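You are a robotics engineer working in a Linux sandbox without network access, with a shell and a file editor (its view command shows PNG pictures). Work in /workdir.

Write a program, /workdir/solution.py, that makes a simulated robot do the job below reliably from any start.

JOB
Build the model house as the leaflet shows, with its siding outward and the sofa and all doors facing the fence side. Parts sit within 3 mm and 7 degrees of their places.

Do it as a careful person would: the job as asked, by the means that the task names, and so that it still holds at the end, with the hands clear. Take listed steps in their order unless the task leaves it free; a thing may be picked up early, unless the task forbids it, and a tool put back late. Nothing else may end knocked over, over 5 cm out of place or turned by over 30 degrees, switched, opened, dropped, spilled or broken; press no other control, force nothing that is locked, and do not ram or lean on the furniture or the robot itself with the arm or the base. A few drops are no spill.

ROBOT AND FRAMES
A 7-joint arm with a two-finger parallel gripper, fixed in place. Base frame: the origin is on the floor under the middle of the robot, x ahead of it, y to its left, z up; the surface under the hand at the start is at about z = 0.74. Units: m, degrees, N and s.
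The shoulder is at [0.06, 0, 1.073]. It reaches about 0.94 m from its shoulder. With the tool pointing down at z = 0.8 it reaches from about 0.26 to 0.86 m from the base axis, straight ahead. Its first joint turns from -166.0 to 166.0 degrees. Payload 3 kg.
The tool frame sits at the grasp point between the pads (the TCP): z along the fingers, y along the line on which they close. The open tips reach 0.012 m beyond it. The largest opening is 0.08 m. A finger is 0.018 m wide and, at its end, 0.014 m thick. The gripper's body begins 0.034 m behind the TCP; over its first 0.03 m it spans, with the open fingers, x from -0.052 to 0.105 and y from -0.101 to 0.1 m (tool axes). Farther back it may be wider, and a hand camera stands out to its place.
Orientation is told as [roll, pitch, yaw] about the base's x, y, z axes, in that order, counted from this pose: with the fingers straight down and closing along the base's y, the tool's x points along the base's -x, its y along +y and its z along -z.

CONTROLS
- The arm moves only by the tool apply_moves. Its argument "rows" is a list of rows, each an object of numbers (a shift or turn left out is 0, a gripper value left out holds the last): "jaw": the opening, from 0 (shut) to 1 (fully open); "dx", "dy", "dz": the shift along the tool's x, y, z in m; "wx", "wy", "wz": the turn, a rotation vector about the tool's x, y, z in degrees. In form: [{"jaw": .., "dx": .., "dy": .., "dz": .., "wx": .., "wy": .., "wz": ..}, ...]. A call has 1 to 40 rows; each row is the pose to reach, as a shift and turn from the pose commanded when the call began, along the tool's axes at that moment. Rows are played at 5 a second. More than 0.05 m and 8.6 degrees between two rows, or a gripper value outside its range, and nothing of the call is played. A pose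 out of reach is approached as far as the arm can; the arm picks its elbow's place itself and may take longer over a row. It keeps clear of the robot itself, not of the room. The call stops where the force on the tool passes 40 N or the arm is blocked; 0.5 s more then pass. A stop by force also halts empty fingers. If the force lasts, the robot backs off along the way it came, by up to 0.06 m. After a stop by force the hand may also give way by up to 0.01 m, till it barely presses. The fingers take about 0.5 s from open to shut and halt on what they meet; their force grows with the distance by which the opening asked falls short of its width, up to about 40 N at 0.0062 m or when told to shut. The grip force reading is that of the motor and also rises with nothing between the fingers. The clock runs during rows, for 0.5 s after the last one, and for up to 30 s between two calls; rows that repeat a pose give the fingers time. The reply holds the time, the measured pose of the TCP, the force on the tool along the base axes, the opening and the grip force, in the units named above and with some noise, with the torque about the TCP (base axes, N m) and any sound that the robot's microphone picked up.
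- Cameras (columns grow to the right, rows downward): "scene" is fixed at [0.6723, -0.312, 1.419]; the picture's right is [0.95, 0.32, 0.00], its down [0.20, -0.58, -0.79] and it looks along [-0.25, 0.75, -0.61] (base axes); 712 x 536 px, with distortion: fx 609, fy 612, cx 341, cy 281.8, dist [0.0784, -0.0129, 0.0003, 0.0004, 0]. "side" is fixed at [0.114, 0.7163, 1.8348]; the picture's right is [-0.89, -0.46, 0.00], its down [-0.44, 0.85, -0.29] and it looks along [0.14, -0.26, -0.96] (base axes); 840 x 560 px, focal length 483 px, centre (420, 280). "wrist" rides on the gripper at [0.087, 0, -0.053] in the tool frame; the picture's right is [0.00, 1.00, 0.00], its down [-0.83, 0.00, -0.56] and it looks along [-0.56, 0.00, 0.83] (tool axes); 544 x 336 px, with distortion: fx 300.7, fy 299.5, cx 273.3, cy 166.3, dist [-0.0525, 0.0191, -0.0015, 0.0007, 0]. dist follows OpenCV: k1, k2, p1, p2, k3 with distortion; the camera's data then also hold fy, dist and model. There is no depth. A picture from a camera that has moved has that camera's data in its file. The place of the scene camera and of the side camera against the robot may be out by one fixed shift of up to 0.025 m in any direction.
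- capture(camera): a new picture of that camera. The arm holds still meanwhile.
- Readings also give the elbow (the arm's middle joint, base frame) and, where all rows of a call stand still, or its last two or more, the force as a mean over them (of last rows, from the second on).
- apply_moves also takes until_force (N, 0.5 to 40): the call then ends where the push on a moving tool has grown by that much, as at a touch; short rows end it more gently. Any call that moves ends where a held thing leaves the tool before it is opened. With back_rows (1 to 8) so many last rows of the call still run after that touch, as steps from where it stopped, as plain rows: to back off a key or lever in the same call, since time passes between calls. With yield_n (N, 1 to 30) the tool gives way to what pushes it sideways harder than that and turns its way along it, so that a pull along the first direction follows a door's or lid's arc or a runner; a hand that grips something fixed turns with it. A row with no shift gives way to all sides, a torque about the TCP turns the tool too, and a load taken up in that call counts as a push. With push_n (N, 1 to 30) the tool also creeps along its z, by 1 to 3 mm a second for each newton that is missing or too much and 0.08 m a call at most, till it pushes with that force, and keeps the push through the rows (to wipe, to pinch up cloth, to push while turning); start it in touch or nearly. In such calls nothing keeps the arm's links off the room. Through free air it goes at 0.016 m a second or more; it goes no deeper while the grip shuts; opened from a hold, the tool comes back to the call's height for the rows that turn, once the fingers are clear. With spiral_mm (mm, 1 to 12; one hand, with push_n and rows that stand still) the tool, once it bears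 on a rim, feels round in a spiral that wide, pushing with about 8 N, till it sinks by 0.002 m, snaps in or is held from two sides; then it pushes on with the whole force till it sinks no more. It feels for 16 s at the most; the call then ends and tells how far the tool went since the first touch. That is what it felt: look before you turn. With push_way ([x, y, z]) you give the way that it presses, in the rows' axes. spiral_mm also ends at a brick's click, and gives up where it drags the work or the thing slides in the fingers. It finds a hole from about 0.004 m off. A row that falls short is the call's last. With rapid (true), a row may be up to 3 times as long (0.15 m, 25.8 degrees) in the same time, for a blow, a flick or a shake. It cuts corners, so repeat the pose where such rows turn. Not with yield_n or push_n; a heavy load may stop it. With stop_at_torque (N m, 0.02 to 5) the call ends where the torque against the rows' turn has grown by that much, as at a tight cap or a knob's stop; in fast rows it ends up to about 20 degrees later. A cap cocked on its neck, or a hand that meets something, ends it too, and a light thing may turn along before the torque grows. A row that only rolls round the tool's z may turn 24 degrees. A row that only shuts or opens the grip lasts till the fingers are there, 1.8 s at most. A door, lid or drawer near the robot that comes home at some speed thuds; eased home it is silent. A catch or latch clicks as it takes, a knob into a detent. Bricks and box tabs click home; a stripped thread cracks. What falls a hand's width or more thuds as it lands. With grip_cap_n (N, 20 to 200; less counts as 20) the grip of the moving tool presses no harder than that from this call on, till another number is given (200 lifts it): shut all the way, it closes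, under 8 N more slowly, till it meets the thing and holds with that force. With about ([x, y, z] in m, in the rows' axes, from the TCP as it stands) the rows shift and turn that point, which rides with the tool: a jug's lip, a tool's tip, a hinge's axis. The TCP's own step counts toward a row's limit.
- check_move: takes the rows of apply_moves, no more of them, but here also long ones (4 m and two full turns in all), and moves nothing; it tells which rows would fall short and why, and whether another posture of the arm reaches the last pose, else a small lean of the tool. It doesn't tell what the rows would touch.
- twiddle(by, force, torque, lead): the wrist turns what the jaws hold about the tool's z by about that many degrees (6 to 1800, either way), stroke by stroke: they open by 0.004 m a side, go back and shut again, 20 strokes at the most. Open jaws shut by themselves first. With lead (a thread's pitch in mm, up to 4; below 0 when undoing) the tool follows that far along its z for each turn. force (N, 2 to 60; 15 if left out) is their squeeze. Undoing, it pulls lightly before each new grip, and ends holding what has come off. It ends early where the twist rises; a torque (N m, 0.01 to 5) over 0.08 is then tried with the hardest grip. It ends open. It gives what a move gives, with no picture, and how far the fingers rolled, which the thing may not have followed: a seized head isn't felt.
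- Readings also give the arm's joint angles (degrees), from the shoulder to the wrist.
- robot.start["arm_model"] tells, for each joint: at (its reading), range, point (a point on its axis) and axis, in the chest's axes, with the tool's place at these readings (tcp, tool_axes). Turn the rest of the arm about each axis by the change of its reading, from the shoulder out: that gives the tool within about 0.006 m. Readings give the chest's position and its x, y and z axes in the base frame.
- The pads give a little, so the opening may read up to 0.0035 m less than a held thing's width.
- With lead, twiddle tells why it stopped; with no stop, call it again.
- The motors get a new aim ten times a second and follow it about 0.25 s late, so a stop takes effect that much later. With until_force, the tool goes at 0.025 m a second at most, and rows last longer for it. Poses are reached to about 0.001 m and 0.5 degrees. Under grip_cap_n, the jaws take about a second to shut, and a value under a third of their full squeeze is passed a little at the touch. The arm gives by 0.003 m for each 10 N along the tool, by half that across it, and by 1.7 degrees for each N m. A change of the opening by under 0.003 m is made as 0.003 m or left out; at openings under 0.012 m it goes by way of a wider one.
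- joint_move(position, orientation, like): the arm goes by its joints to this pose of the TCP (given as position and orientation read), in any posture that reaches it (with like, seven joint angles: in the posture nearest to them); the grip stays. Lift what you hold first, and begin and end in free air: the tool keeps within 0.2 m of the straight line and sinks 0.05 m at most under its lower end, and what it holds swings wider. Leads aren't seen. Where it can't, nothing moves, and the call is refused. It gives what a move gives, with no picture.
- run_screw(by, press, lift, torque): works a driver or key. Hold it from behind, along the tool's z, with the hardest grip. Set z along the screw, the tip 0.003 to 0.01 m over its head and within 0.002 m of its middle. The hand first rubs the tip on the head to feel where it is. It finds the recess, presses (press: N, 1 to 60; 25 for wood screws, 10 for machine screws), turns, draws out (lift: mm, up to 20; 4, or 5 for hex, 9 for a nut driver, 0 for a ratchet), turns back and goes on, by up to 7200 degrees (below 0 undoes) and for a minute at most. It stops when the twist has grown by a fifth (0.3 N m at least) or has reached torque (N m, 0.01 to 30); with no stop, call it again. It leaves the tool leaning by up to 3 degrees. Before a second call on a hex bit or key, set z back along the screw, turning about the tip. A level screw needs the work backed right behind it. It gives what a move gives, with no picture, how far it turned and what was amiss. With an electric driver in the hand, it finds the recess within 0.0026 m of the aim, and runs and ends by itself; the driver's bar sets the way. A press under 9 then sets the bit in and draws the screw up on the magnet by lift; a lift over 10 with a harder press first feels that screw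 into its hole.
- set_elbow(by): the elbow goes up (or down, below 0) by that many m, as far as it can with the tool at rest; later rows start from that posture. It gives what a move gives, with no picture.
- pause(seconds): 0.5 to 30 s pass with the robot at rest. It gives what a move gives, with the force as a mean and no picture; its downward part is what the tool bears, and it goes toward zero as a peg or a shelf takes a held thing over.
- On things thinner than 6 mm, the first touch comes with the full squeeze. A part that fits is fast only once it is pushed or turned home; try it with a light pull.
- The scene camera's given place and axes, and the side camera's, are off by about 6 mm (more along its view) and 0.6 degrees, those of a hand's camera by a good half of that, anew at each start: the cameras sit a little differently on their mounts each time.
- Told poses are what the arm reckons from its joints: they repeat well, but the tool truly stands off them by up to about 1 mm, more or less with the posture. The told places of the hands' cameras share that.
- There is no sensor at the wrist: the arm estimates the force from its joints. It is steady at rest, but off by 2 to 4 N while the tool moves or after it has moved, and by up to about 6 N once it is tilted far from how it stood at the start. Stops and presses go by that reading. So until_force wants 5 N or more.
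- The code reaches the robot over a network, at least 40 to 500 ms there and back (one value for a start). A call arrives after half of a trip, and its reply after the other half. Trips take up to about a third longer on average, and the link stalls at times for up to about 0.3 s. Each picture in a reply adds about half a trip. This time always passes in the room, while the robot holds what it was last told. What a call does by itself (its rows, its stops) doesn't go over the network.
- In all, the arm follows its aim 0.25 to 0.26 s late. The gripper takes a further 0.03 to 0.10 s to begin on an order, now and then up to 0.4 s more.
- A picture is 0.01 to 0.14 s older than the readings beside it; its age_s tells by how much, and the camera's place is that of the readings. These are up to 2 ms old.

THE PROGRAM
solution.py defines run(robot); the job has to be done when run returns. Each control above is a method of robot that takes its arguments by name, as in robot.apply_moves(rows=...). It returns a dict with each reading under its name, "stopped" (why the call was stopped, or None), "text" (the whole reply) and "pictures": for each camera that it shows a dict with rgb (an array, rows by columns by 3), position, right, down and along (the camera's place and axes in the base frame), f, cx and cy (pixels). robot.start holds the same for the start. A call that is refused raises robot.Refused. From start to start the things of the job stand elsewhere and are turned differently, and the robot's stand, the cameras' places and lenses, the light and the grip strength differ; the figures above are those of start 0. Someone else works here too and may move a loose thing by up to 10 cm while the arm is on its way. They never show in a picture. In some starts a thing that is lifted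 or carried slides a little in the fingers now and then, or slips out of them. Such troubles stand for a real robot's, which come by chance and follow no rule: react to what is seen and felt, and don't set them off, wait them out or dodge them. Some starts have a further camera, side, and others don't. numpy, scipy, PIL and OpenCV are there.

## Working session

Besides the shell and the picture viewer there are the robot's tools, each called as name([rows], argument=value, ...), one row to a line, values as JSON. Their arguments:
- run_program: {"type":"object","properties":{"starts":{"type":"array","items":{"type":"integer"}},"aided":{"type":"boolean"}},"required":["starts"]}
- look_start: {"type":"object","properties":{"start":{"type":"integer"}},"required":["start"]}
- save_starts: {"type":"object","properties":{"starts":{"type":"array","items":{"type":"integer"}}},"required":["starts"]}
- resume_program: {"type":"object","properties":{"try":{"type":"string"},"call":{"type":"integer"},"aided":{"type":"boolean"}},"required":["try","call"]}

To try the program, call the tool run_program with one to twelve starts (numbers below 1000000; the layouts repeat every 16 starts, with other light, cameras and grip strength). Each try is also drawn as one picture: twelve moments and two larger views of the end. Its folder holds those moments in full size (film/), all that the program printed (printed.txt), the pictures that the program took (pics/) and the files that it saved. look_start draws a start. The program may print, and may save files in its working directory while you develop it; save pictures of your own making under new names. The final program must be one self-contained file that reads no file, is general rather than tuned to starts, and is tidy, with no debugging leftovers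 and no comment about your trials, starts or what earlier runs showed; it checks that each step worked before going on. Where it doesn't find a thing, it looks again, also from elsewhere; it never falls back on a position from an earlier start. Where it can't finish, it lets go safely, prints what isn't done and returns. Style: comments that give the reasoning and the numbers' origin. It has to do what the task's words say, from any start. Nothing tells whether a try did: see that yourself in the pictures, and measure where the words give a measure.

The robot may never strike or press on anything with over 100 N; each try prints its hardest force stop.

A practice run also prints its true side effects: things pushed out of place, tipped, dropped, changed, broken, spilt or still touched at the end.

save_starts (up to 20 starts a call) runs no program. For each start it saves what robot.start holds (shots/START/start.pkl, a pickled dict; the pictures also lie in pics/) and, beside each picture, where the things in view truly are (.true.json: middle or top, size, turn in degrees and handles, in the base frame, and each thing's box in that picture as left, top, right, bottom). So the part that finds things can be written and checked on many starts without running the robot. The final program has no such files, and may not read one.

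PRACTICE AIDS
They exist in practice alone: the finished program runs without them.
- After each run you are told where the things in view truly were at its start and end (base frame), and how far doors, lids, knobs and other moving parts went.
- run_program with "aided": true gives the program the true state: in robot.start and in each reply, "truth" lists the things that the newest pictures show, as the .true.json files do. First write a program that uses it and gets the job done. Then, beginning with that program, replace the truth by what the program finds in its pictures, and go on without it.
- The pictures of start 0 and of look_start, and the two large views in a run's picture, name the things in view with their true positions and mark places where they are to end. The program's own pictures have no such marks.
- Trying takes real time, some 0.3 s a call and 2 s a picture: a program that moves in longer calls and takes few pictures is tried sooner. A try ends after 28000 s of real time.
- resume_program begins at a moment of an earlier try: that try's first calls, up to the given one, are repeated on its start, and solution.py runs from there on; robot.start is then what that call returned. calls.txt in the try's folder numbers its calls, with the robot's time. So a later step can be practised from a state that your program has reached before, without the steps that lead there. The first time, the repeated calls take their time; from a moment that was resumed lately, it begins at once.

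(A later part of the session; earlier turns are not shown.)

```bash
cd /workdir && cat src/i_build.py
```

```text
# ---------------------------------------------------------------- building

SOFT_GRIP, FULL_GRIP = 20, 200
EASY = 5   # the cost of a carry that no detour could better by much


class Builder(Pusher):
    """Takes the parts to their places."""

    def __init__(self, robot):
        super().__init__(robot)
        self.done = []
        self.leg = None          # the carry that is under way
        self.target = None       # and the Place where it was to end

    def build(self):
        for step in STEPS:
            # A mishap may have knocked other parts, and after the garage the house is closed.
            if self.insist(step) > 1 or step.name in ("garage", STEPS[-1].name):
                self.mend()

    def insist(self, step):
        """Does a step; tells how many tries that took."""
        for tries in range(1, 9):
            try:
                self.recover(step)
                self.do(step)
                self.done.append(step)
                return tries
            except Trouble as trouble:
                print(f"{step.name}: {trouble}")
        raise Trouble(f"the {step.name} couldn't be built in")

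    def mend(self):
        """Looks at the work from all sides, and does those steps again whose parts don't sit."""
        views = self.look_round(self.things["base"].at[:3, 3] + 0.03 * Z, 0.33, 58)
        self.see_stand(views, "base")
        for step in [step for step in STEPS if step in self.done]:
            name = self.used[step.name]
            if self.open_to(views, name) and not self.seen_at(views, name, step.place):
                self.done.remove(step)
                self.lose(name)
                self.insist(step)

    def recover(self, step):
        """Gets back to empty fingers and a known pose for every part."""
        if self.held and self.arm.gripping:
            self.put_aside()
        if self.held:
            self.lost[self.held.name], self.held = self.held.moved(self.arm.at @ self.held.at, False), None
        for name in list(self.lost):
            self.find_again(name, step.place)

    def do(self, step):
        names = [b.name for b in self.things.values() if b.shape is step.shape and b.name not in self.used.values()]
        for _ in range(9):
            parts = [self.things[name] for name in ([self.used[step.name]] if step.name in self.used else names)]
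            if self.sits(parts[0], step.place):
                return self.put(parts[0].moved(self.goal(step.place)), self.used[step.place.carrier])
            routes = [route for route in (self.route(part, step.place) for part in parts) if route]
            if routes:
                _, leg, place = min(routes, key=lambda route: route[0])
                self.used[step.name] = leg.start.name
                self.carry(leg, place)
            else:
                self.make_room(min(parts, key=lambda part: np.linalg.norm(part.at[:3, 3] - SHOULDER)), step.place)
        raise Trouble("it doesn't get nearer to its place")

    def carry(self, leg, place):
        self.leg, self.target = leg, place
        self.take(leg)
        self.set_down(place)

    def make_room(self, part, home):
        """For a part that the hand can't get at: sets a neighbour aside if that will help, or else pushes it."""
        def distance(body):
            return np.linalg.norm(apply(body.at, body.shape.middle) - apply(part.at, part.shape.middle))

        def freedom_without(bodies):
            return Stand(part, Room([b for b in self.others(part.name) if b not in bodies], self.table)).freedom()

        loose = [b for b in self.others(part.name) if b.shape in KINDS.values() and b.name not in self.used.values()]
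        near = sorted([b for b in loose if distance(b) < 0.2], key=distance)
        if freedom_without(near) > freedom_without([]):
            for other in sorted(near, key=lambda body: -freedom_without([body])):
                start, room = self.stand_of(other), self.room(other.name)
                legs = [(start.carry_to(Stand(other.moved(self.goal(place)), room), start_first=True), place)
                        for place in self.parks(other) if not place.carrier and place.rest[2, 2] > 0.999]
                if any(leg for leg, _ in legs):
                    return self.carry(*min([pair for pair in legs if pair[0]], key=lambda pair: pair[0].cost))
        self.push_clear(part)
        return self.find_again(part.name, home)

    def free_spots(self, room, count=3):
        """The roomiest spots of the table within easy reach, well apart (mm, in its frame)."""
        spots = np.array([(x, y, 0) for x in range(-500, 501, 25) for y in range(-270, 151, 25)], float)
        points = apply(self.top.at, spots * MM)
        reach = np.linalg.norm((points - SHOULDER)[:, :2], axis=1)
        # A round part may roll, so the table's edge counts like an obstacle.
        inside = np.minimum((TABLE_TOP.high - np.abs(spots * MM))[:, :2].min(1), 0.15)
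        merit = np.array([room.gap(point[None], most) for point, most in zip(points, inside)])
        merit -= 0.25 * np.abs(reach - 0.5)
        for _ in range(count):
            best = spots[merit.argmax()]
            merit[np.linalg.norm(spots - best, axis=1) < 120] = -np.inf
            yield best

    def parks(self, part):
        """Places where a part can be set down, to be taken another way."""
        long = (part.shape.high - part.shape.low)[0]
        out = [slot for slot, room in self.slots if part.shape not in LOOSE.values() and long <= room
               and all(apart(self.goal(slot), body.at)[0] > 0.02 for body in self.things.values())]
        for spot, rest in itertools.product(self.free_spots(self.room(part.name, -1)), rests_of(part.shape)):
            upright = rest[0][2, 2] > 0.999
            yaws = range(0, max(part.shape.period, 1) if upright else 360, 45)
            out += [Place(None, (*spot, yaw), 0, rest=rest) for yaw in yaws]
        return out

    def route(self, part, home):
        """The cheapest way home as (cost, first Leg, the Place where that ends), or None."""
        room, stands = self.room(part.name), {}

        def stand(at):
            if at.tobytes() not in stands:
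                stands[at.tobytes()] = Stand(part.moved(at), room)
            return stands[at.tobytes()]

        start, end = self.stand_of(part), stand(self.goal(home))
        leg = start.carry_to(end)
        if leg and leg.cost < EASY:
            return leg.cost, leg, home
        parks = self.parks(part)
        stops = [(stand(self.goal(place)), stand(self.spot(place) @ place.settled)) for place in parks]
        way = cheapest_way([(start, start), (end, end), *stops], np.array([0, 0] + [place.cost for place in parks]))
        return way and (*way[:2], [None, home, *parks][way[2]])

    def hold_at(self, place):
        """The Hold with which the part in the fingers can be left at a Place, or None."""
        return Stand(self.held.moved(self.goal(place), False), self.room()).hold(self.leg.index, False)

    def put_aside(self):
        """Sets the part down again; on the bare table, if it didn't go into the rack."""
        holds = [(self.hold_at(place), place) for place in self.parks(self.held)
                 if not place.carrier or place.carrier != self.target.carrier]
        holds = [(hold.cost + place.cost, place) for hold, place in holds if hold]
        if not holds:
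            raise Trouble("there is no place to put it down")
        self.set_down(min(holds, key=lambda pair: pair[0])[1])

    def take(self, leg):
        name, grasp = leg.start.name, leg.grasp
        grip = leg.take.like @ grasp.tool
        views = self.side_view(name, leg.start.at @ grip)
        self.travel(raised(backed(leg.start.at @ grip), STANDOFF - BACK), leg.take.opening)
        found = self.see_part(views + [self.arm.look()], name)
        if found.merit > LIKELY:
            self.follow(found.body)
        elif name != self.just_found:
            self.lose(name)
            raise Trouble("it isn't where it was")
        self.just_found, tool = None, self.things[name].at @ grip
        self.arm.go([raised(backed(tool), 0.75 * STANDOFF - BACK)])
        if self.arm.go([backed(tool), tool], row=0.005, until_force=PUSH):
            self.arm.learn()
        elif apart(self.arm.at, tool)[0] < 2 * MM:   # the fingertips have come down beside a flat part
            self.arm.go([raised(self.arm.at, 1 * MM)])
        else:
            self.give_up(name, leg.take.opening, "the fingers met something")
        # Closing centres the part between the pads and squares it; along the pads it stays put.
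        off = step_of(inv(self.arm.at) @ tool) * [1, 0, 1, 0, 1, 0]
        # Pads that wedge a part against what it stands on press hard, so the full squeeze comes in the air.
        self.arm.grip(0, grip_cap_n=SOFT_GRIP)
        if not -4.5 * MM < self.arm.width - grasp.width < 1.5 * MM:
            self.give_up(name, leg.take.opening, "the jaws didn't close on it")
        self.held = Body(name, self.things.pop(name).shape, from_step(off) @ inv(grasp.tool), held=True)
        self.arm.gripping = True
        if self.carriers[name] == "rack":
            self.pull_rack()
        start = self.arm.aim
        self.arm.play([raised(start, h * MM) for h in (1, 3, 6)])
        self.arm.play([raised(start, h * MM) for h in (10, 18, 30, 45)], 0,
                      grip_cap_n=FULL_GRIP if grasp.area > 40 else SOFT_GRIP)

    def let_go(self, opening):
        self.arm.grip(opening)
        out = backed(self.arm.aim)
        self.arm.play([between(self.arm.aim, out, share) for share in (0.12, 0.32, 0.6, 1)]
                      + [raised(out, share * (STANDOFF - BACK)) for share in (0.6, 1)])

    def give_up(self, name, opening, reason):
        self.lose(name)
        self.let_go(opening)
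        raise Trouble(reason)

    def set_down(self, place):
        """Takes the part in the fingers to a Place, feels it in and lets go."""
        def tool_for(offset):
            return self.spot(place) @ offset @ place.rest @ hold.like @ inv(self.held.at)

        def miss():
            return (self.arm.at @ self.held.at @ inv(hold.like) - self.goal(place))[:3, 3]

        def height():
            return miss()[2]

        def look(blocked):
            view = self.arm.look()
            self.see_held(view, blocked)
            if place.carrier:
                self.see_carrier([view], self.used[place.carrier])

        self.target, hold, inside = place, None, place.entry - 1.5 * MM
        for tries in range(6):
            if not hold or np.linalg.norm(miss()[:2]) > 0.025 or height() > place.lead_in[0][2, 3] + 0.045:
                hold = self.hold_at(place)
                if not hold:
                    raise Trouble("the hand has no room at its place")
                self.travel(raised(tool_for(place.lead_in[0]), 0.02))
                look(blocked=False)
                continue
            # A part that got as far as the rim only has to come up a little for the next try.
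            way = place.lead_in if height() > place.entry + 5 * MM else [shift(z=place.entry + 8 * MM), place.lead_in[-1]]
            self.arm.go([tool_for(way[0])], row=0.008)
            if self.arm.go([tool_for(p) for p in way[1:]], row=3 * MM, until_force=TOUCH):
                self.arm.learn()
                self.arm.go([tool_for(shift(z=-2.5 * MM))], row=1.2 * MM, until_force=TOUCH)
            if height() > place.seat:
                look(blocked=True)
            if max(place.seat, inside) < height() < place.entry + 3 * MM and np.linalg.norm(miss()[:2]) < 1.2 * MM:
                self.arm.feel_down(PUSH, 3 * MM)
                look(blocked=True)
            if place.seat < height() < inside:
                self.arm.go([raised(self.arm.aim, -height() - 2.5 * MM)], row=1.2 * MM, until_force=PUSH)
            # One that is in but twice goes no deeper may sit lower in the fingers; the last look tells.
            if height() < place.seat or (tries > 1 and height() < inside):
                return self.leave(place, hold)
        raise Trouble("it doesn't go in")

    def leave(self, place, hold):
        name, carrier = self.held.name, self.used.get(place.carrier)
        self.put(self.held.moved(self.goal(place) @ hold.like, False), carrier)
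        self.held = None
        self.let_go(hold.opening)
        views = [self.arm.look()] + self.side_view(name, self.arm.aim)
        if carrier:
            self.see_carrier(views, carrier)
        if not self.seen_at(views, name, place):
            self.lose(name)
            raise Trouble("it doesn't seem to sit right")

    def finish(self):
        """Leaves nothing in the fingers and the hand well clear."""
        arm = self.arm
        with contextlib.suppress(Trouble):
            if self.held and arm.gripping:
                self.put_aside()
        with contextlib.suppress(Trouble):
            if self.held and arm.gripping:   # with no place for it, it goes straight down till it touches
                arm.go([raised(arm.aim, self.table - arm.aim[2, 3])], row=4 * MM, until_force=TOUCH)
                self.let_go(min(arm.width + 6 * MM, FULL_OPENING))
        with contextlib.suppress(Trouble):
            arm.go([raised(arm.aim, max(0, self.table + 0.25 - arm.aim[2, 3]))])


def run(robot):
    builder = Builder(robot)
    try:
        builder.survey()
        builder.build()
    except Trouble as trouble:
        print(f"Stopped: {trouble}. Not done:", ", ".join(step.name for step in STEPS if step not in builder.done))
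    finally:
        builder.finish()
```

```bash
cd /workdir && cat src/f_plan.py
```

```text
# ---------------------------------------------------------------- planning grasps

def skin(corners, step):
    """Points about a step apart (mm in, m out) on the faces of a convex solid."""
    points = []
    for a, b, c in corners[ConvexHull(corners).simplices]:
        n = int(max(np.linalg.norm([a - b, b - c, c - a], axis=1)) / step) + 1
        points += [a + (b - a) * i / n + (c - a) * j / n for i in range(n + 1) for j in range(n + 1 - i)]
    _, first = np.unique(np.round(np.array(points) / step), axis=0, return_index=True)
    return np.r_[corners, np.array(points)[first]] * MM


@functools.cache
def skin_of(shape):
    return np.concatenate([skin(corners / MM, 5) for corners in shape.corners])


# The hand in tool axes, from its data and side views: body, plug, camera, its bracket and the
# last link with its handle. A finger has a straight tip, 17 mm long, and a slanting shank.
HAND = np.concatenate([
    skin(np.r_[box(36, 202, (-35, -34)), box(64, 206, (-105, -95))], 8),
    skin(box((-53, -20), 36, (-100, -44)), 8), skin(box((72, 106), 40, (-75, -36)), 8),
    skin(box((20, 85), 30, (-100, -58)), 12), skin(drum(190, -150, -108, 16), 20)])
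HAND_CORNERS = HAND[ConvexHull(HAND).vertices]
FINGER_SKIN = np.r_[skin(box(18, (0, 14.2), (-5, 12)), 3),
                    skin(np.r_[box(18, (0, 16), (-7, -6)), box(21, (0, 27), (-34, -19))], 4)]
PAD_SPOTS = np.array([(x, 0, z) for x in np.arange(-7.5, 8) for z in range(-4, 12)])   # one for each square mm
MARGINS = (-7, -5, -2, 0, 2, 5, 9)   # mm by which a grasp may lie inside the edge of a face
WRIST_RADIUS = 0.062
STANDOFF = 0.06   # this far above a grasp, the part is in the middle of the hand camera's picture
BACK = 0.025      # and this far back from it, the pads are off the part


def finger_points(opening):
    one = FINGER_SKIN + opening / 2 * Y
    return np.r_[one, one * [1, -1, 1]]


def backed(tool, distance=BACK):
    """The tool drawn back from a grasp: as straight up as its pads can slide along the part."""
    return pose(distance * unit(Z - tool[2, 1] * tool[:3, 1])) @ tool


class Room:
    """Obstacles, each with all that lies under it: what clears them can also go straight up."""

    def __init__(self, bodies, floor):
        solids = [(planes @ inv(body.at), apply(body.at, corners))
                  for body in bodies for planes, corners in zip(body.shape.solids, body.shape.corners)]
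        self.floor = floor
        self.planes = [planes[planes[:, 2] > -0.5] for planes, _ in solids]
        self.lows = np.reshape([corners.min(0) - Z for _, corners in solids], (-1, 3))
        self.highs = np.reshape([corners.max(0) for _, corners in solids], (-1, 3))

    def gap(self, points, enough):
        """The least distance (a lower bound) of the points from the obstacles, up to enough."""
        axes = np.ascontiguousarray(points.T)
        low, high = axes.min(1), axes.max(1)
        least = min(enough, low[2] - self.floor)
        for k in np.flatnonzero(np.maximum(low - self.highs, self.lows - high).max(1) < least):
            near = ((axes < self.highs[k, :, None] + least) & (axes > self.lows[k, :, None] - least)).all(0)
            if near.any():
                least = min(least, outside(self.planes[k], points[near]).min())
        return least

    def hand_gap(self, tool, wrist, hinge, enough):
        """The same for the hand without its fingers, and for the wrist."""
        wrist = wrist + np.outer([-0.05, 0, 0.05], hinge)
        return min(self.gap(apply(tool, HAND), enough), self.gap(wrist, enough + WRIST_RADIUS) - WRIST_RADIUS)

    def passes(self, tools, load, margin):
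        """Whether the arm reaches all these poses with room round the hand and its load."""
        angles, wrists, hinges = reach_for(np.array(tools))
        return joint_room(angles).min() > 0 and all(
            min(self.gap(apply(tool, load), margin), self.hand_gap(tool, wrist, hinge, margin)) > 0.99 * margin
            for tool, wrist, hinge in zip(tools, wrists, hinges))


class Grasp:
    """The tool's pose in a part's frame, the width between the pads, the area (square mm)
    that a pad covers, and how poor a hold it is. For a pinch askew, also the Grasp that it tends to."""

    def __init__(self, tool, width, area, cost, square=None):
        self.tool, self.width, self.area, self.cost, self.square = tool, width, area, cost, square


def grasps_across(shape, corners, k):
    """The grasps that close along one axis of a box, every 10 degrees round that axis (in mm)."""
    low, high = corners.min(0), corners.max(0)
    middle, half, closing = (low + high) / 2, (high - low) / 2, np.eye(3)[k]
    face = [n for n in range(3) if n != k]
    # A face narrower than the pad is held as well as it can be once the pad covers it.
    full = np.prod(np.minimum(2 * half[face], 16))
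    for angle in range(0, 360, 10):
        along = apply(turn(closing, angle), -np.eye(3)[face[1]])
        axes = np.c_[np.cross(closing, along), closing, along]
        marks, deepest = [[middle[n]] for n in range(3)], np.full(3, np.nan)
        for n in face:
            marks[n] += [middle[n] + s * (half[n] - d) for s in (-1, 1) for d in MARGINS if d < half[n]]
            if abs(along[n]) > 0.6 and half[n] < 6:
                # A part that lies flat is taken with the fingertips 1.4 mm off what it lies on.
                floor = (shape.high if along[n] > 0 else shape.low)[n] / MM
                deepest[n] = floor - np.sign(along[n]) * (np.abs(axes[n]) @ (9, 0, 12) + 1.4)
                marks[n] += [deepest[n], deepest[n] - np.sign(along[n])]
        for point in itertools.product(*marks):
            pad = PAD_SPOTS @ axes.T + point
            on = (np.abs(pad - middle) <= half + 0.01).all(1)
            if on.sum() < (8 if (point == deepest).any() else 0.4 * full):
                continue
            # A narrow face under the pads' back edge alone gets wedged there.
            if PAD_SPOTS[on, 2].max() < 9:
                continue
            # Off-centre holds let the part's weight and the push of seating it turn it.
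            lever = pad[on].mean(0) - shape.middle / MM
            cost = (4 * max(0, 1 - on.sum() / full) + 20 / on.sum() + 0.03 * np.linalg.norm(lever[:2])
                    + 0.03 * abs(PAD_SPOTS[on, 0].mean()) + 0.008 * half[k])
            yield pose(np.multiply(point, MM), axes), 2 * half[k] * MM, on.sum(), cost


@functools.cache
def grasps_of(shape):
    out = []
    for corners, axes in shape.grips:
        for axis in axes:
            for tool, width, *rest in grasps_across(shape, corners, "xyz".index(axis)):
                behind = ((tool[:3, 3] - shape.hull) @ tool[:3, 2]).max()
                if (shape.clearance(apply(tool, finger_points(width + 1 * MM))).min() > 0
                        and (behind < 0.030 or shape.clearance(apply(tool, HAND[::3])).min() > 4 * MM)):
                    out += [Grasp(tool @ turn(Z, flip), width, *rest) for flip in (0, 180)]
    return out, np.array([g.tool for g in out]), np.array([g.cost for g in out])


@functools.cache
def pinches_of(shape):
    """Grasps turned askew at random. They are good enough to lift a part that leans, but not to place it."""
    dice, out = np.random.default_rng(0), []
    spots = np.array([(x, 0, z) for x in (-7, 0, 7) for z in range(-12, 13)]) * MM
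    for grasp in dice.choice(grasps_of(shape)[0], 20000):
        slant = dice.uniform(-1, 1, 3) * (0.8, 0, 0.35) * min(1, (18 * MM / grasp.width) ** 0.5)
        tool = grasp.tool @ shift(z=4 * MM) @ from_step(np.r_[0, 0, 0, slant]) @ shift(z=-4 * MM)
        # How far out from the middle each pad first meets the part, and where.
        eyes, ends = apply(tool, [10 * Y, -10 * Y]), apply(tool, [spots - 0.05 * Y, spots + 0.05 * Y])
        outs = np.array([10 - 10.05 * shape.first_hit(eye, end) for eye, end in zip(eyes, ends)])
        width, depths = outs.max(1).sum(), spots[(outs + 0.01 * spots[:, 2]).argmax(1), 2]
        bite = (outs.min(0) > -0.049).sum() * 5
        if bite >= 60 and -3 * MM < depths.min() < 9 * MM and width < FULL_OPENING - 5 * MM:
            cost = grasp.cost + 8 * np.linalg.norm(slant) + 200 / bite
            out.append(Grasp(tool @ shift(y=-np.diff(outs.max(1))[0] / 2), width, bite, cost, grasp))
    return out, np.array([g.tool for g in out]), np.array([g.cost for g in out])


@functools.cache
def rests_of(shape):
    """The ways to leave a part over a spot of the table: (pose, pose that it settles in, how unwelcome).

    Over a broad side it may also be let go with a lean, and fall the rest of the way.
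    """
    hulls = [ConvexHull(corners) for corners in shape.corners]
    centre = np.average([(h.min_bound + h.max_bound) / 2 for h in hulls], 0, [h.volume for h in hulls])

    def lying(rot):
        points = apply(rot, shape.hull - centre)
        return shift(z=-points[:, 2].min()) @ rot @ pose(-centre)

    def height(rot):
        return apply(lying(rot), centre)[2]

    def tipping(rot, give):
        """The lean that it stands, on those points that come within some mm of the table."""
        points = apply(lying(rot), shape.hull)
        foot = points[points[:, 2] < give * MM, :2]
        return np.degrees(np.arctan2(min(foot.max(0).min(), -foot.min(0).max()), height(rot)))

    sides = [side for side in SIDES_UP if tipping(side, 2) > 2.5]
    out = [(lying(side), lying(side), 1.5 + 10 / max(tipping(side, 0.1), 2)) for side in sides]
    for side, axis in itertools.product(sides, (X, -X, Y, -Y)):
        # It falls back as long as leaning it further would still raise its centre of weight.
        limit = next(a for a in range(5, 180) if height(turn(axis, a + 1) @ side) < height(turn(axis, a) @ side))
        # Leans serve on the way up: from upside down to a side, and from there to upright, if it is squat.
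        if side[2, 2] > 0.5:
            leans = (10, 20, limit) if tipping(side, 0.1) > 15 else ()
        else:
            leans = (30,) if (turn(axis, 90) @ side)[2, 2] < -0.5 and limit > 15 else ()
        out += [(lying(turn(axis, lean) @ side), lying(side), 1.5 + 10 / (limit - lean) + lean / 10)
                for lean in {min(lean, limit - 7) for lean in leans}]
    ups = [min(tuple(np.round(rest[2, :3] @ like[:3, :3], 2) + 0.0) for like in shape.likes) for rest, _, _ in out]
    return list(dict(zip(ups, out)).values())


class Hold:
    """A way to have a grasp on a part that lies somewhere: in which of its like poses, and how wide."""

    def __init__(self, like, opening, cost):
        self.like, self.opening, self.cost = like, opening, cost


class Leg:
    """One carry: from a start to an end, with one grasp."""

    def __init__(self, start, end, index):
        self.start, self.index, self.grasp = start.body, index, start.grasps[index]
        self.take = start.hold(index, True)
        self.cost = self.grasp.cost + self.take.cost + end.hold(index, False).cost


class Stand:
    """All grasps on a part in one pose, for leaving it and for taking it.

    Their costs start as cheap lower bounds, and are made true on demand.
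    """

    def __init__(self, body, room, in_slot=False, choice=grasps_of):
        self.body, self.room, self.judged = body, room, {}
        self.grasps, tools, self.grasp_costs = choice(body.shape)
        # The play of a slot lets the jaws take a part 5 degrees aslant, which gains 2 cm of reach.
        slants = [shift(z=-TAB_DEEP / 2 * MM) @ turn(X, a) @ shift(z=TAB_DEEP / 2 * MM) for a in (-5, 5) if in_slot]
        self.likes = [slant @ like for slant in [np.eye(4), *slants] for like in body.shape.likes]
        tools = body.at @ np.array(self.likes)[:, None] @ tools
        lean = np.degrees(np.arccos(np.clip(-tools[..., 2, 2], -1, 1)))
        fair = lean < 82
        tools, lean = tools[fair], lean[fair]
        hand = (tools[:, 2, :3] @ HAND_CORNERS.T).min(1) + tools[:, 2, 3] - room.floor
        tips = tools[:, 2, 3] - np.abs(tools[:, 2, :3]) @ (9 * MM, 0, 12 * MM) - room.floor
        clear = (hand > 4 * MM) & (tips > 1 * MM)
        fair[fair], tools, lean = clear, tools[clear], lean[clear]
        angles = reach_for(tools)[0]
        joints = np.minimum(joint_room(angles), joint_room(reach_for(raised(tools, 1.5 * STANDOFF))[0]))
        self.strain = np.full(fair.shape, np.inf, np.float32)
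        self.strain[fair] = np.where(joints > 3, lean / 30 + (lean / 40) ** 2 + 0.002 * np.abs(angles[:, 6])
                                     + np.maximum(0, 20 / np.maximum(joints, 3) - 1) / 2, np.inf)
        self.strain[len(body.shape.likes):] += 2
        cramp = np.zeros(fair.shape, np.float32)
        cramp[fair] = np.maximum(0, 15 * MM / hand[clear] - 1) + np.maximum(0, 5 * MM / tips[clear] - 2)
        self.bounds = self.strain + cramp
        self.costs = {taking: self.bounds.min(0) for taking in (False, True)}

    def judge(self, k, index, taking):
        grasp, shape = self.grasps[index], self.body.shape
        tool = self.body.at @ self.likes[k] @ grasp.tool
        ends = [tool, backed(tool)] if abs(tool[2, 1]) > 0.1 else [tool]
        hand = best = None
        for spare in (7 * MM, 4 * MM, 2 * MM) if taking else (3 * MM, 2 * MM):
            # Openings under 12 mm are made by way of a wider one.
            opening = float(np.clip(grasp.width + 2 * spare, 12.5 * MM, FULL_OPENING))
            points = finger_points(opening)
            gap = min(self.room.gap(apply(end, points), 2.5 * MM) for end in ends)
            if gap > 1 * MM:
                hand = hand or min(self.room.hand_gap(end, *reach_for(end)[1:], 15 * MM) for end in ends)
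                if hand < 4 * MM:
                    return None
                # The fingers must also get past the part itself on their way down or up.
                way = [tool, backed(tool, 0.008), backed(tool), raised(backed(tool), 0.02)]
                own = shape.clearance(np.concatenate([apply(inv(self.body.at) @ p, points) for p in way])).min()
                cost = 5 * MM / gap - 2 + max(0, (5 if taking else 3) * MM / max(own, 1e-6) - 1)
                if own > 0.9 * MM and (best is None or cost < best[0]):
                    best = cost, opening
                if cost < 0.01:
                    break
        return best and Hold(self.likes[k], best[1], best[0] + self.strain[k, index] + 15 * MM / hand - 1)

    def hold(self, index, taking):
        """The best Hold for one grasp, or None."""
        if (index, taking) not in self.judged:
            best = None
            for k in np.argsort(self.bounds[:, index]):
                if self.bounds[k, index] >= (best.cost - 0.05 if best else np.inf):
                    break
                hold = self.judge(k, index, taking)
                if hold and (best is None or hold.cost < best.cost):
                    best = hold
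            self.judged[index, taking] = best
            self.costs[taking][index] = best.cost if best else np.inf
        return self.judged[index, taking]

    def freedom(self):
        """About how many grasps have room to take the part, from a sample."""
        fair = np.random.default_rng(0).permutation(np.argwhere(np.isfinite(self.bounds)))
        return len(fair) * np.mean([bool(self.judge(k, index, True)) for k, index in fair[:40]] or [0])

    def bounds_to(self, end):
        return self.grasp_costs + self.costs[True] + end.costs[False]

    def carry_to(self, end, start_first=False):
        """The cheapest Leg to another Stand, or None. The more cramped one is best judged first."""
        bounds, best = self.bounds_to(end), None
        ends = [(self, True), (end, False)][::1 if start_first else -1]
        for tried, index in enumerate(np.argsort(bounds)):
            # The longer the search has lasted, the less a small gain is worth.
            if bounds[index] >= (best.cost - 0.1 - 0.004 * tried if best else np.inf):
                break
            if all(stand.hold(index, taking) for stand, taking in ends):
                best = min(filter(None, (best, Leg(self, end, index))), key=lambda leg: leg.cost)
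        return best


def cheapest_way(stops, tolls):
    """From the first stop to the second, by way of any others: (cost, first Leg, where that ends).

    A stop is the Stand in which the part is left, and the one in which it is taken again.
    The shortest way by lower bounds is made true leg by leg, till it holds.
    """
    ends, starts = zip(*stops)
    bounds = {start: [start.bounds_to(end).min() for end in ends] for start in set(starts)}
    weights, legs = np.array([bounds[start] for start in starts]), {}
    while True:
        costs, before = dijkstra(np.where(np.isfinite(weights), weights + tolls, 0), indices=0,
                                 return_predecessors=True)
        if np.isinf(costs[1]):
            return None
        way = [1]
        while way[0] != 0:
            way.insert(0, before[way[0]])
        untried = [pair for pair in zip(way, way[1:]) if pair not in legs]
        if not untried:
            return costs[1], legs[0, way[1]], way[1]
        a, b = untried[0] if untried[0][0] == 0 else untried[-1]
        legs[a, b] = starts[a].carry_to(ends[b], start_first=a == 0)
        for i, j in [(a, k) for k in range(len(stops))] + [(k, b) for k in range(len(stops))]:
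            if (i, j) not in legs:
                weights[i, j] = starts[i].bounds_to(ends[j]).min()
        weights[a, b] = legs[a, b].cost if legs[a, b] else np.inf
```

```bash
cd /workdir && cat src/i_a_push.py src/g_move.py
```

```text
# ---------------------------------------------------------------- pushing

# N. A touch is the least that the force reading tells; much more turns a wall in the fingers.
TOUCH, PUSH = 5, 10
SHUT = finger_points(0)
SKIM = 1.2 * MM    # the fingertips' height as they push: a fence that lies flat is 4.5 mm high
RUN_UP = 4 * MM    # and how far from the part they come down
FARTHEST = 0.86    # beyond this, the hand has to lean so far for a fence that it may meet the house
PULL = 0.035       # the job lets other things end up to 5 cm out of place


def skimming_poses():
    """The tool with its shut tips on the origin, for a push along x: first upright and square to it."""
    leans = [(0, 0)] + list(itertools.product((12, 24, 34, 44), range(0, 360, 45)))
    for (lean, toward), twist in sorted(itertools.product(leans, range(0, 360, 15)),
                                        key=lambda pair: pair[0][0] + abs(wrap(pair[1], 90))):
        tool = turn(apply(turn(Z, toward), X), lean) @ turn(Z, twist) @ DOWN
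        tips = apply(tool, SHUT)
        tips = tips[tips[:, 2] < tips[:, 2].min() + 3 * MM]
        tool = pose(-np.r_[tips[:, :2].mean(0), tips[:, 2].min()]) @ tool
        if apply(tool, HAND_CORNERS)[:, 2].min() > -0.02:
            yield tool


SKIMMING = list(skimming_poses())


class Pusher(Tracker):
    """Slides things to a better place where no grasp is to be had."""

    def __init__(self, robot):
        super().__init__(robot)
        self.pulled = False

    def pull_rack(self):
        """By the part that stands in it, draws the rack nearer, once, if its fences are at the end of the reach."""
        rack, start = self.things["rack"], self.arm.aim
        ways = [(SHOULDER - b.at[:3, 3]) * [1, 1, 0] for b in self.things.values() if self.carriers[b.name] == "rack"]
        way = max(ways, key=np.linalg.norm, default=0 * X)
        if self.pulled or np.linalg.norm(way) < FARTHEST:
            return
        room = Room([b for b in self.things.values() if self.stand_under(b.name) != "rack"], self.table - 1)
        for aside in (0, 20, -20, 40, -40):
            move = pose(PULL * apply(turn(Z, aside), unit(way)))
            if room.passes([move @ start], apply(inv(start) @ rack.at, skin_of(RACK)), 5 * MM):
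                self.arm.go([move @ start], row=4.5 * MM, until_force=BUMP)
                self.follow(rack.moved(pose((self.arm.aim - start)[:3, 3]) @ rack.at))
                self.pulled = True
                return

    def floors_under(self, points, name):
        """The height of whatever is at these spots, but for the named thing."""
        eye, ends = points.mean(0) + 100 * Z, points * [1, 1, 0]   # so far up that its sight lines are upright
        return eye[2] * (1 - cast(eye, ends, [*self.others(name), self.top])[0])

    def slides(self, part, room, way):
        """The poses in which a part can come to rest as it slides along a way, by distance."""
        points, corners = apply(raised(part.at, 2 * MM), skin_of(part.shape)), apply(part.at, part.shape.hull)
        touching, out = room.gap(points, 1.5 * MM) - 0.5 * MM, {}
        for far in np.arange(1, 25) * 0.01:
            if room.gap(points + far * way, 1.5 * MM) < touching:
                break
            # It has to end on one level, with some to spare. Off the base or the rack it comes down on the table.
            floors = self.floors_under(far * way + corners + 0.2 * (corners - corners.mean(0)), part.name)
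            if floors.min() < self.table - 2 * MM:
                break
            if np.ptp(floors) < 2 * MM:
                out[far] = part.moved(pose(far * way + (floors.max() - corners[:, 2].min()) * Z) @ part.at)
        return out

    def skims(self, room, tool):
        """Whether the hand has room there, and to go up from there."""
        tools = [raised(tool, 2 * MM), raised(tool, STANDOFF)]
        return room.passes(tools[:1], SHUT, 3 * MM) and room.passes(tools, HAND_CORNERS, 6 * MM)

    def strokes(self, part, room, way):
        """The poses that the tool can start from, behind the part; first those that are upright and square."""
        frame = pose(apply(part.at, part.shape.middle) * [1, 1, 0], np.c_[way, np.cross(Z, way), Z])
        skin = apply(inv(frame) @ part.at, skin_of(part.shape))
        for tool in SKIMMING:
            tips = apply(raised(tool, skin[:, 2].min() + SKIM), SHUT)
            gaps = skin[:, None] - tips[tips[:, 2] < skin[:, 2].max()]
            behind = gaps[np.abs(gaps[..., 1]) < RUN_UP, 0].min() - RUN_UP
            first = frame @ shift(behind, 0, skin[:, 2].min() + SKIM) @ tool
            if self.skims(room, first):
                yield first

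    def plan_push(self, part):
        """The tool's first and last pose, for the push after which most grasps have room."""
        room, pushes = self.room(part.name), []
        side = min(part.at[:3, :3].T, key=lambda axis: abs(axis[2])) * [1, 1, 0]
        for angle in range(0, 360, 15):
            way = unit(apply(turn(Z, angle), side))
            ends, best = self.slides(part, room, way), (0, None)
            for first in self.strokes(part, room, way) if ends else ():
                free = itertools.takewhile(lambda far: self.skims(room, pose((far + RUN_UP) * way) @ first),
                                           np.arange(0, max(ends) + 0.005, 0.01))
                best = max(best, (max(free, default=0), first), key=lambda stroke: stroke[0])
                if best[0] > max(ends) - 0.005:
                    break
            for far in [far for far in ends if far < best[0] + 0.005][::-2]:
                # A short push, and one square on a side, keep their course best.
                merit = Stand(ends[far], room).freedom() / (1 + far / 0.1 + abs(wrap(angle, 90)) / 30)
                pushes.append((merit, best[1], pose((far + RUN_UP) * way) @ best[1]))
        merit, first, last = max(pushes, key=lambda push: push[0], default=(0, None, None))
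        if not merit:
            raise Trouble("there is no way to take it to its place")
        return first, last

    def push_clear(self, part):
        """The shut fingertips feel for the floor behind a fallen part, and skim along it."""
        if self.carriers[part.name]:
            raise Trouble("it is out of reach")
        first, last = self.plan_push(part)
        self.travel(raised(first, 0.03), 0)
        self.arm.go([raised(first, -SKIM - 2 * MM)], row=3 * MM, until_force=TOUCH)
        start = raised(self.arm.aim, SKIM)
        self.arm.go([start])
        self.arm.go([pose((last - first)[:3, 3]) @ start], row=4.5 * MM, until_force=PUSH)
        self.follow(part.moved(pose((self.arm.aim - start)[:3, 3]) @ part.at))
        self.lose(part.name)
        self.arm.go([raised(pose(-RUN_UP * unit((last - first)[:3, 3])) @ self.arm.aim, height) for height in (0, STANDOFF)])
# ---------------------------------------------------------------- moving among the things

TABLE = 0.74          # roughly; it is measured on the base
CLEAR = 0.02          # kept round the hand and its load on the way
TIGHT = (12 * MM, 7 * MM, 3.5 * MM)   # and what has to do where there is no such way
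BUMP = 15             # N; the force reading drifts by up to 6 N as the tool turns
TALLEST = {"thing": 0.30, "part": 0.09, "loose part": 0.06}   # leaflet, wall in the rack, roof


class Mover:
    """Knows what lies where, and moves the hand among it."""

    def __init__(self, robot):
        self.arm, self.sight = Arm(robot), Tracer()
        self.things, self.carriers = {}, {}
        self.table, self.top = TABLE, None
        self.unknown = TALLEST["thing"]   # up to this height something unknown may stand anywhere
        self.held = None
        self.lost = {}   # parts that aren't where they were, at their last known poses

    def put(self, body, carrier=None):
        self.things[body.name], self.carriers[body.name] = body, carrier

    def follow(self, body):
        """Takes a new pose of a known thing; what it carries moves along."""
        move = body.at @ inv(self.things[body.name].at)
        self.things[body.name] = body
        for rider in list(self.things.values()):
            if self.carriers[rider.name] == body.name:
                self.follow(rider.moved(move @ rider.at))

    def others(self, name=None):
        """All that may hide the named thing."""
        return [b for b in [*self.things.values(), self.held] if b and b.name != name]

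    def room(self, without=None, unknown=0.0):
        return Room([b for b in self.things.values() if b.name != without], self.table + unknown)

    def load(self, opening):
        points = finger_points(max(opening or 0, self.arm.width))
        return np.r_[points, apply(self.held.at, skin_of(self.held.shape))] if self.held else points

    def margin(self):
        """A lost part may lie on top of anything."""
        return TALLEST["loose part"] if self.lost else CLEAR

    def way_to(self, target, opening, margin):
        """Up, across and down, no higher than the things in between require; None if there is none."""
        room, load, start = self.room(unknown=self.unknown), self.load(opening), self.arm.aim
        for level in np.arange(min(start[2, 3], target[2, 3]), self.table + 0.45, 0.015):
            path = swing(*(raised(p, max(0, level - p[2, 3])) for p in (start, target)))
            if room.passes(path, load, margin):
                return [*path, target]
        return None

    def go_straight(self, target, opening):
        """Tells whether it got there. Where the way is tight, as by the wall, the hand creeps and feels."""
        path = self.way_to(target, opening, self.margin())
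        if path:
            return self.arm.go(path, opening)
        path = next(filter(None, (self.way_to(target, opening, margin) for margin in TIGHT)), None)
        return path and self.arm.go(path, opening, row=0.01, until_force=BUMP)

    def high_over(self, tool):
        """The tool upright and above everything, drawn in to where the arm has room all round."""
        offset = tool[:3, 3] - SHOULDER
        point = SHOULDER + offset * min(1, 0.6 / np.linalg.norm(offset))
        point[2] = self.table + TALLEST["thing"] + 0.1
        return with_stance(point, (np.clip(stance(tool)[0], -100, 190), 0, 0))

    def travel(self, target, opening=None):
        """Where the straight way fails, the arm goes by its joints, high above everything."""
        self.arm.raise_elbow()
        if self.go_straight(target, opening):
            return
        high = self.high_over(self.arm.aim)
        if not self.go_straight(high, None):
            self.arm.go([raised(self.arm.aim, (high - self.arm.aim)[2, 3])])
        if not (self.arm.jump(self.high_over(target)) and self.go_straight(target, opening)):
            raise Trouble("the arm can't get there")

    def look_at(self, target, distance, dip, headings):
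        """A picture of a point, from the first of these headings that the arm has room for."""
        room, load = self.room(unknown=self.unknown), self.load(FULL_OPENING)
        for farther, steeper in ((0, 0), (0, 8), (0, -8), (0.04, 0), (0.04, 16), (0.04, -16), (0.1, 0), (0.1, 25), (0.1, -25)):
            for heading in headings:
                tool = aimed(target, heading, dip + steeper, distance + farther)
                if joint_room(reach_for(tool)[0]) > 8 and room.passes([tool], load, self.margin()):
                    self.travel(tool, None if self.held else FULL_OPENING)
                    return self.arm.look()
        return None
```

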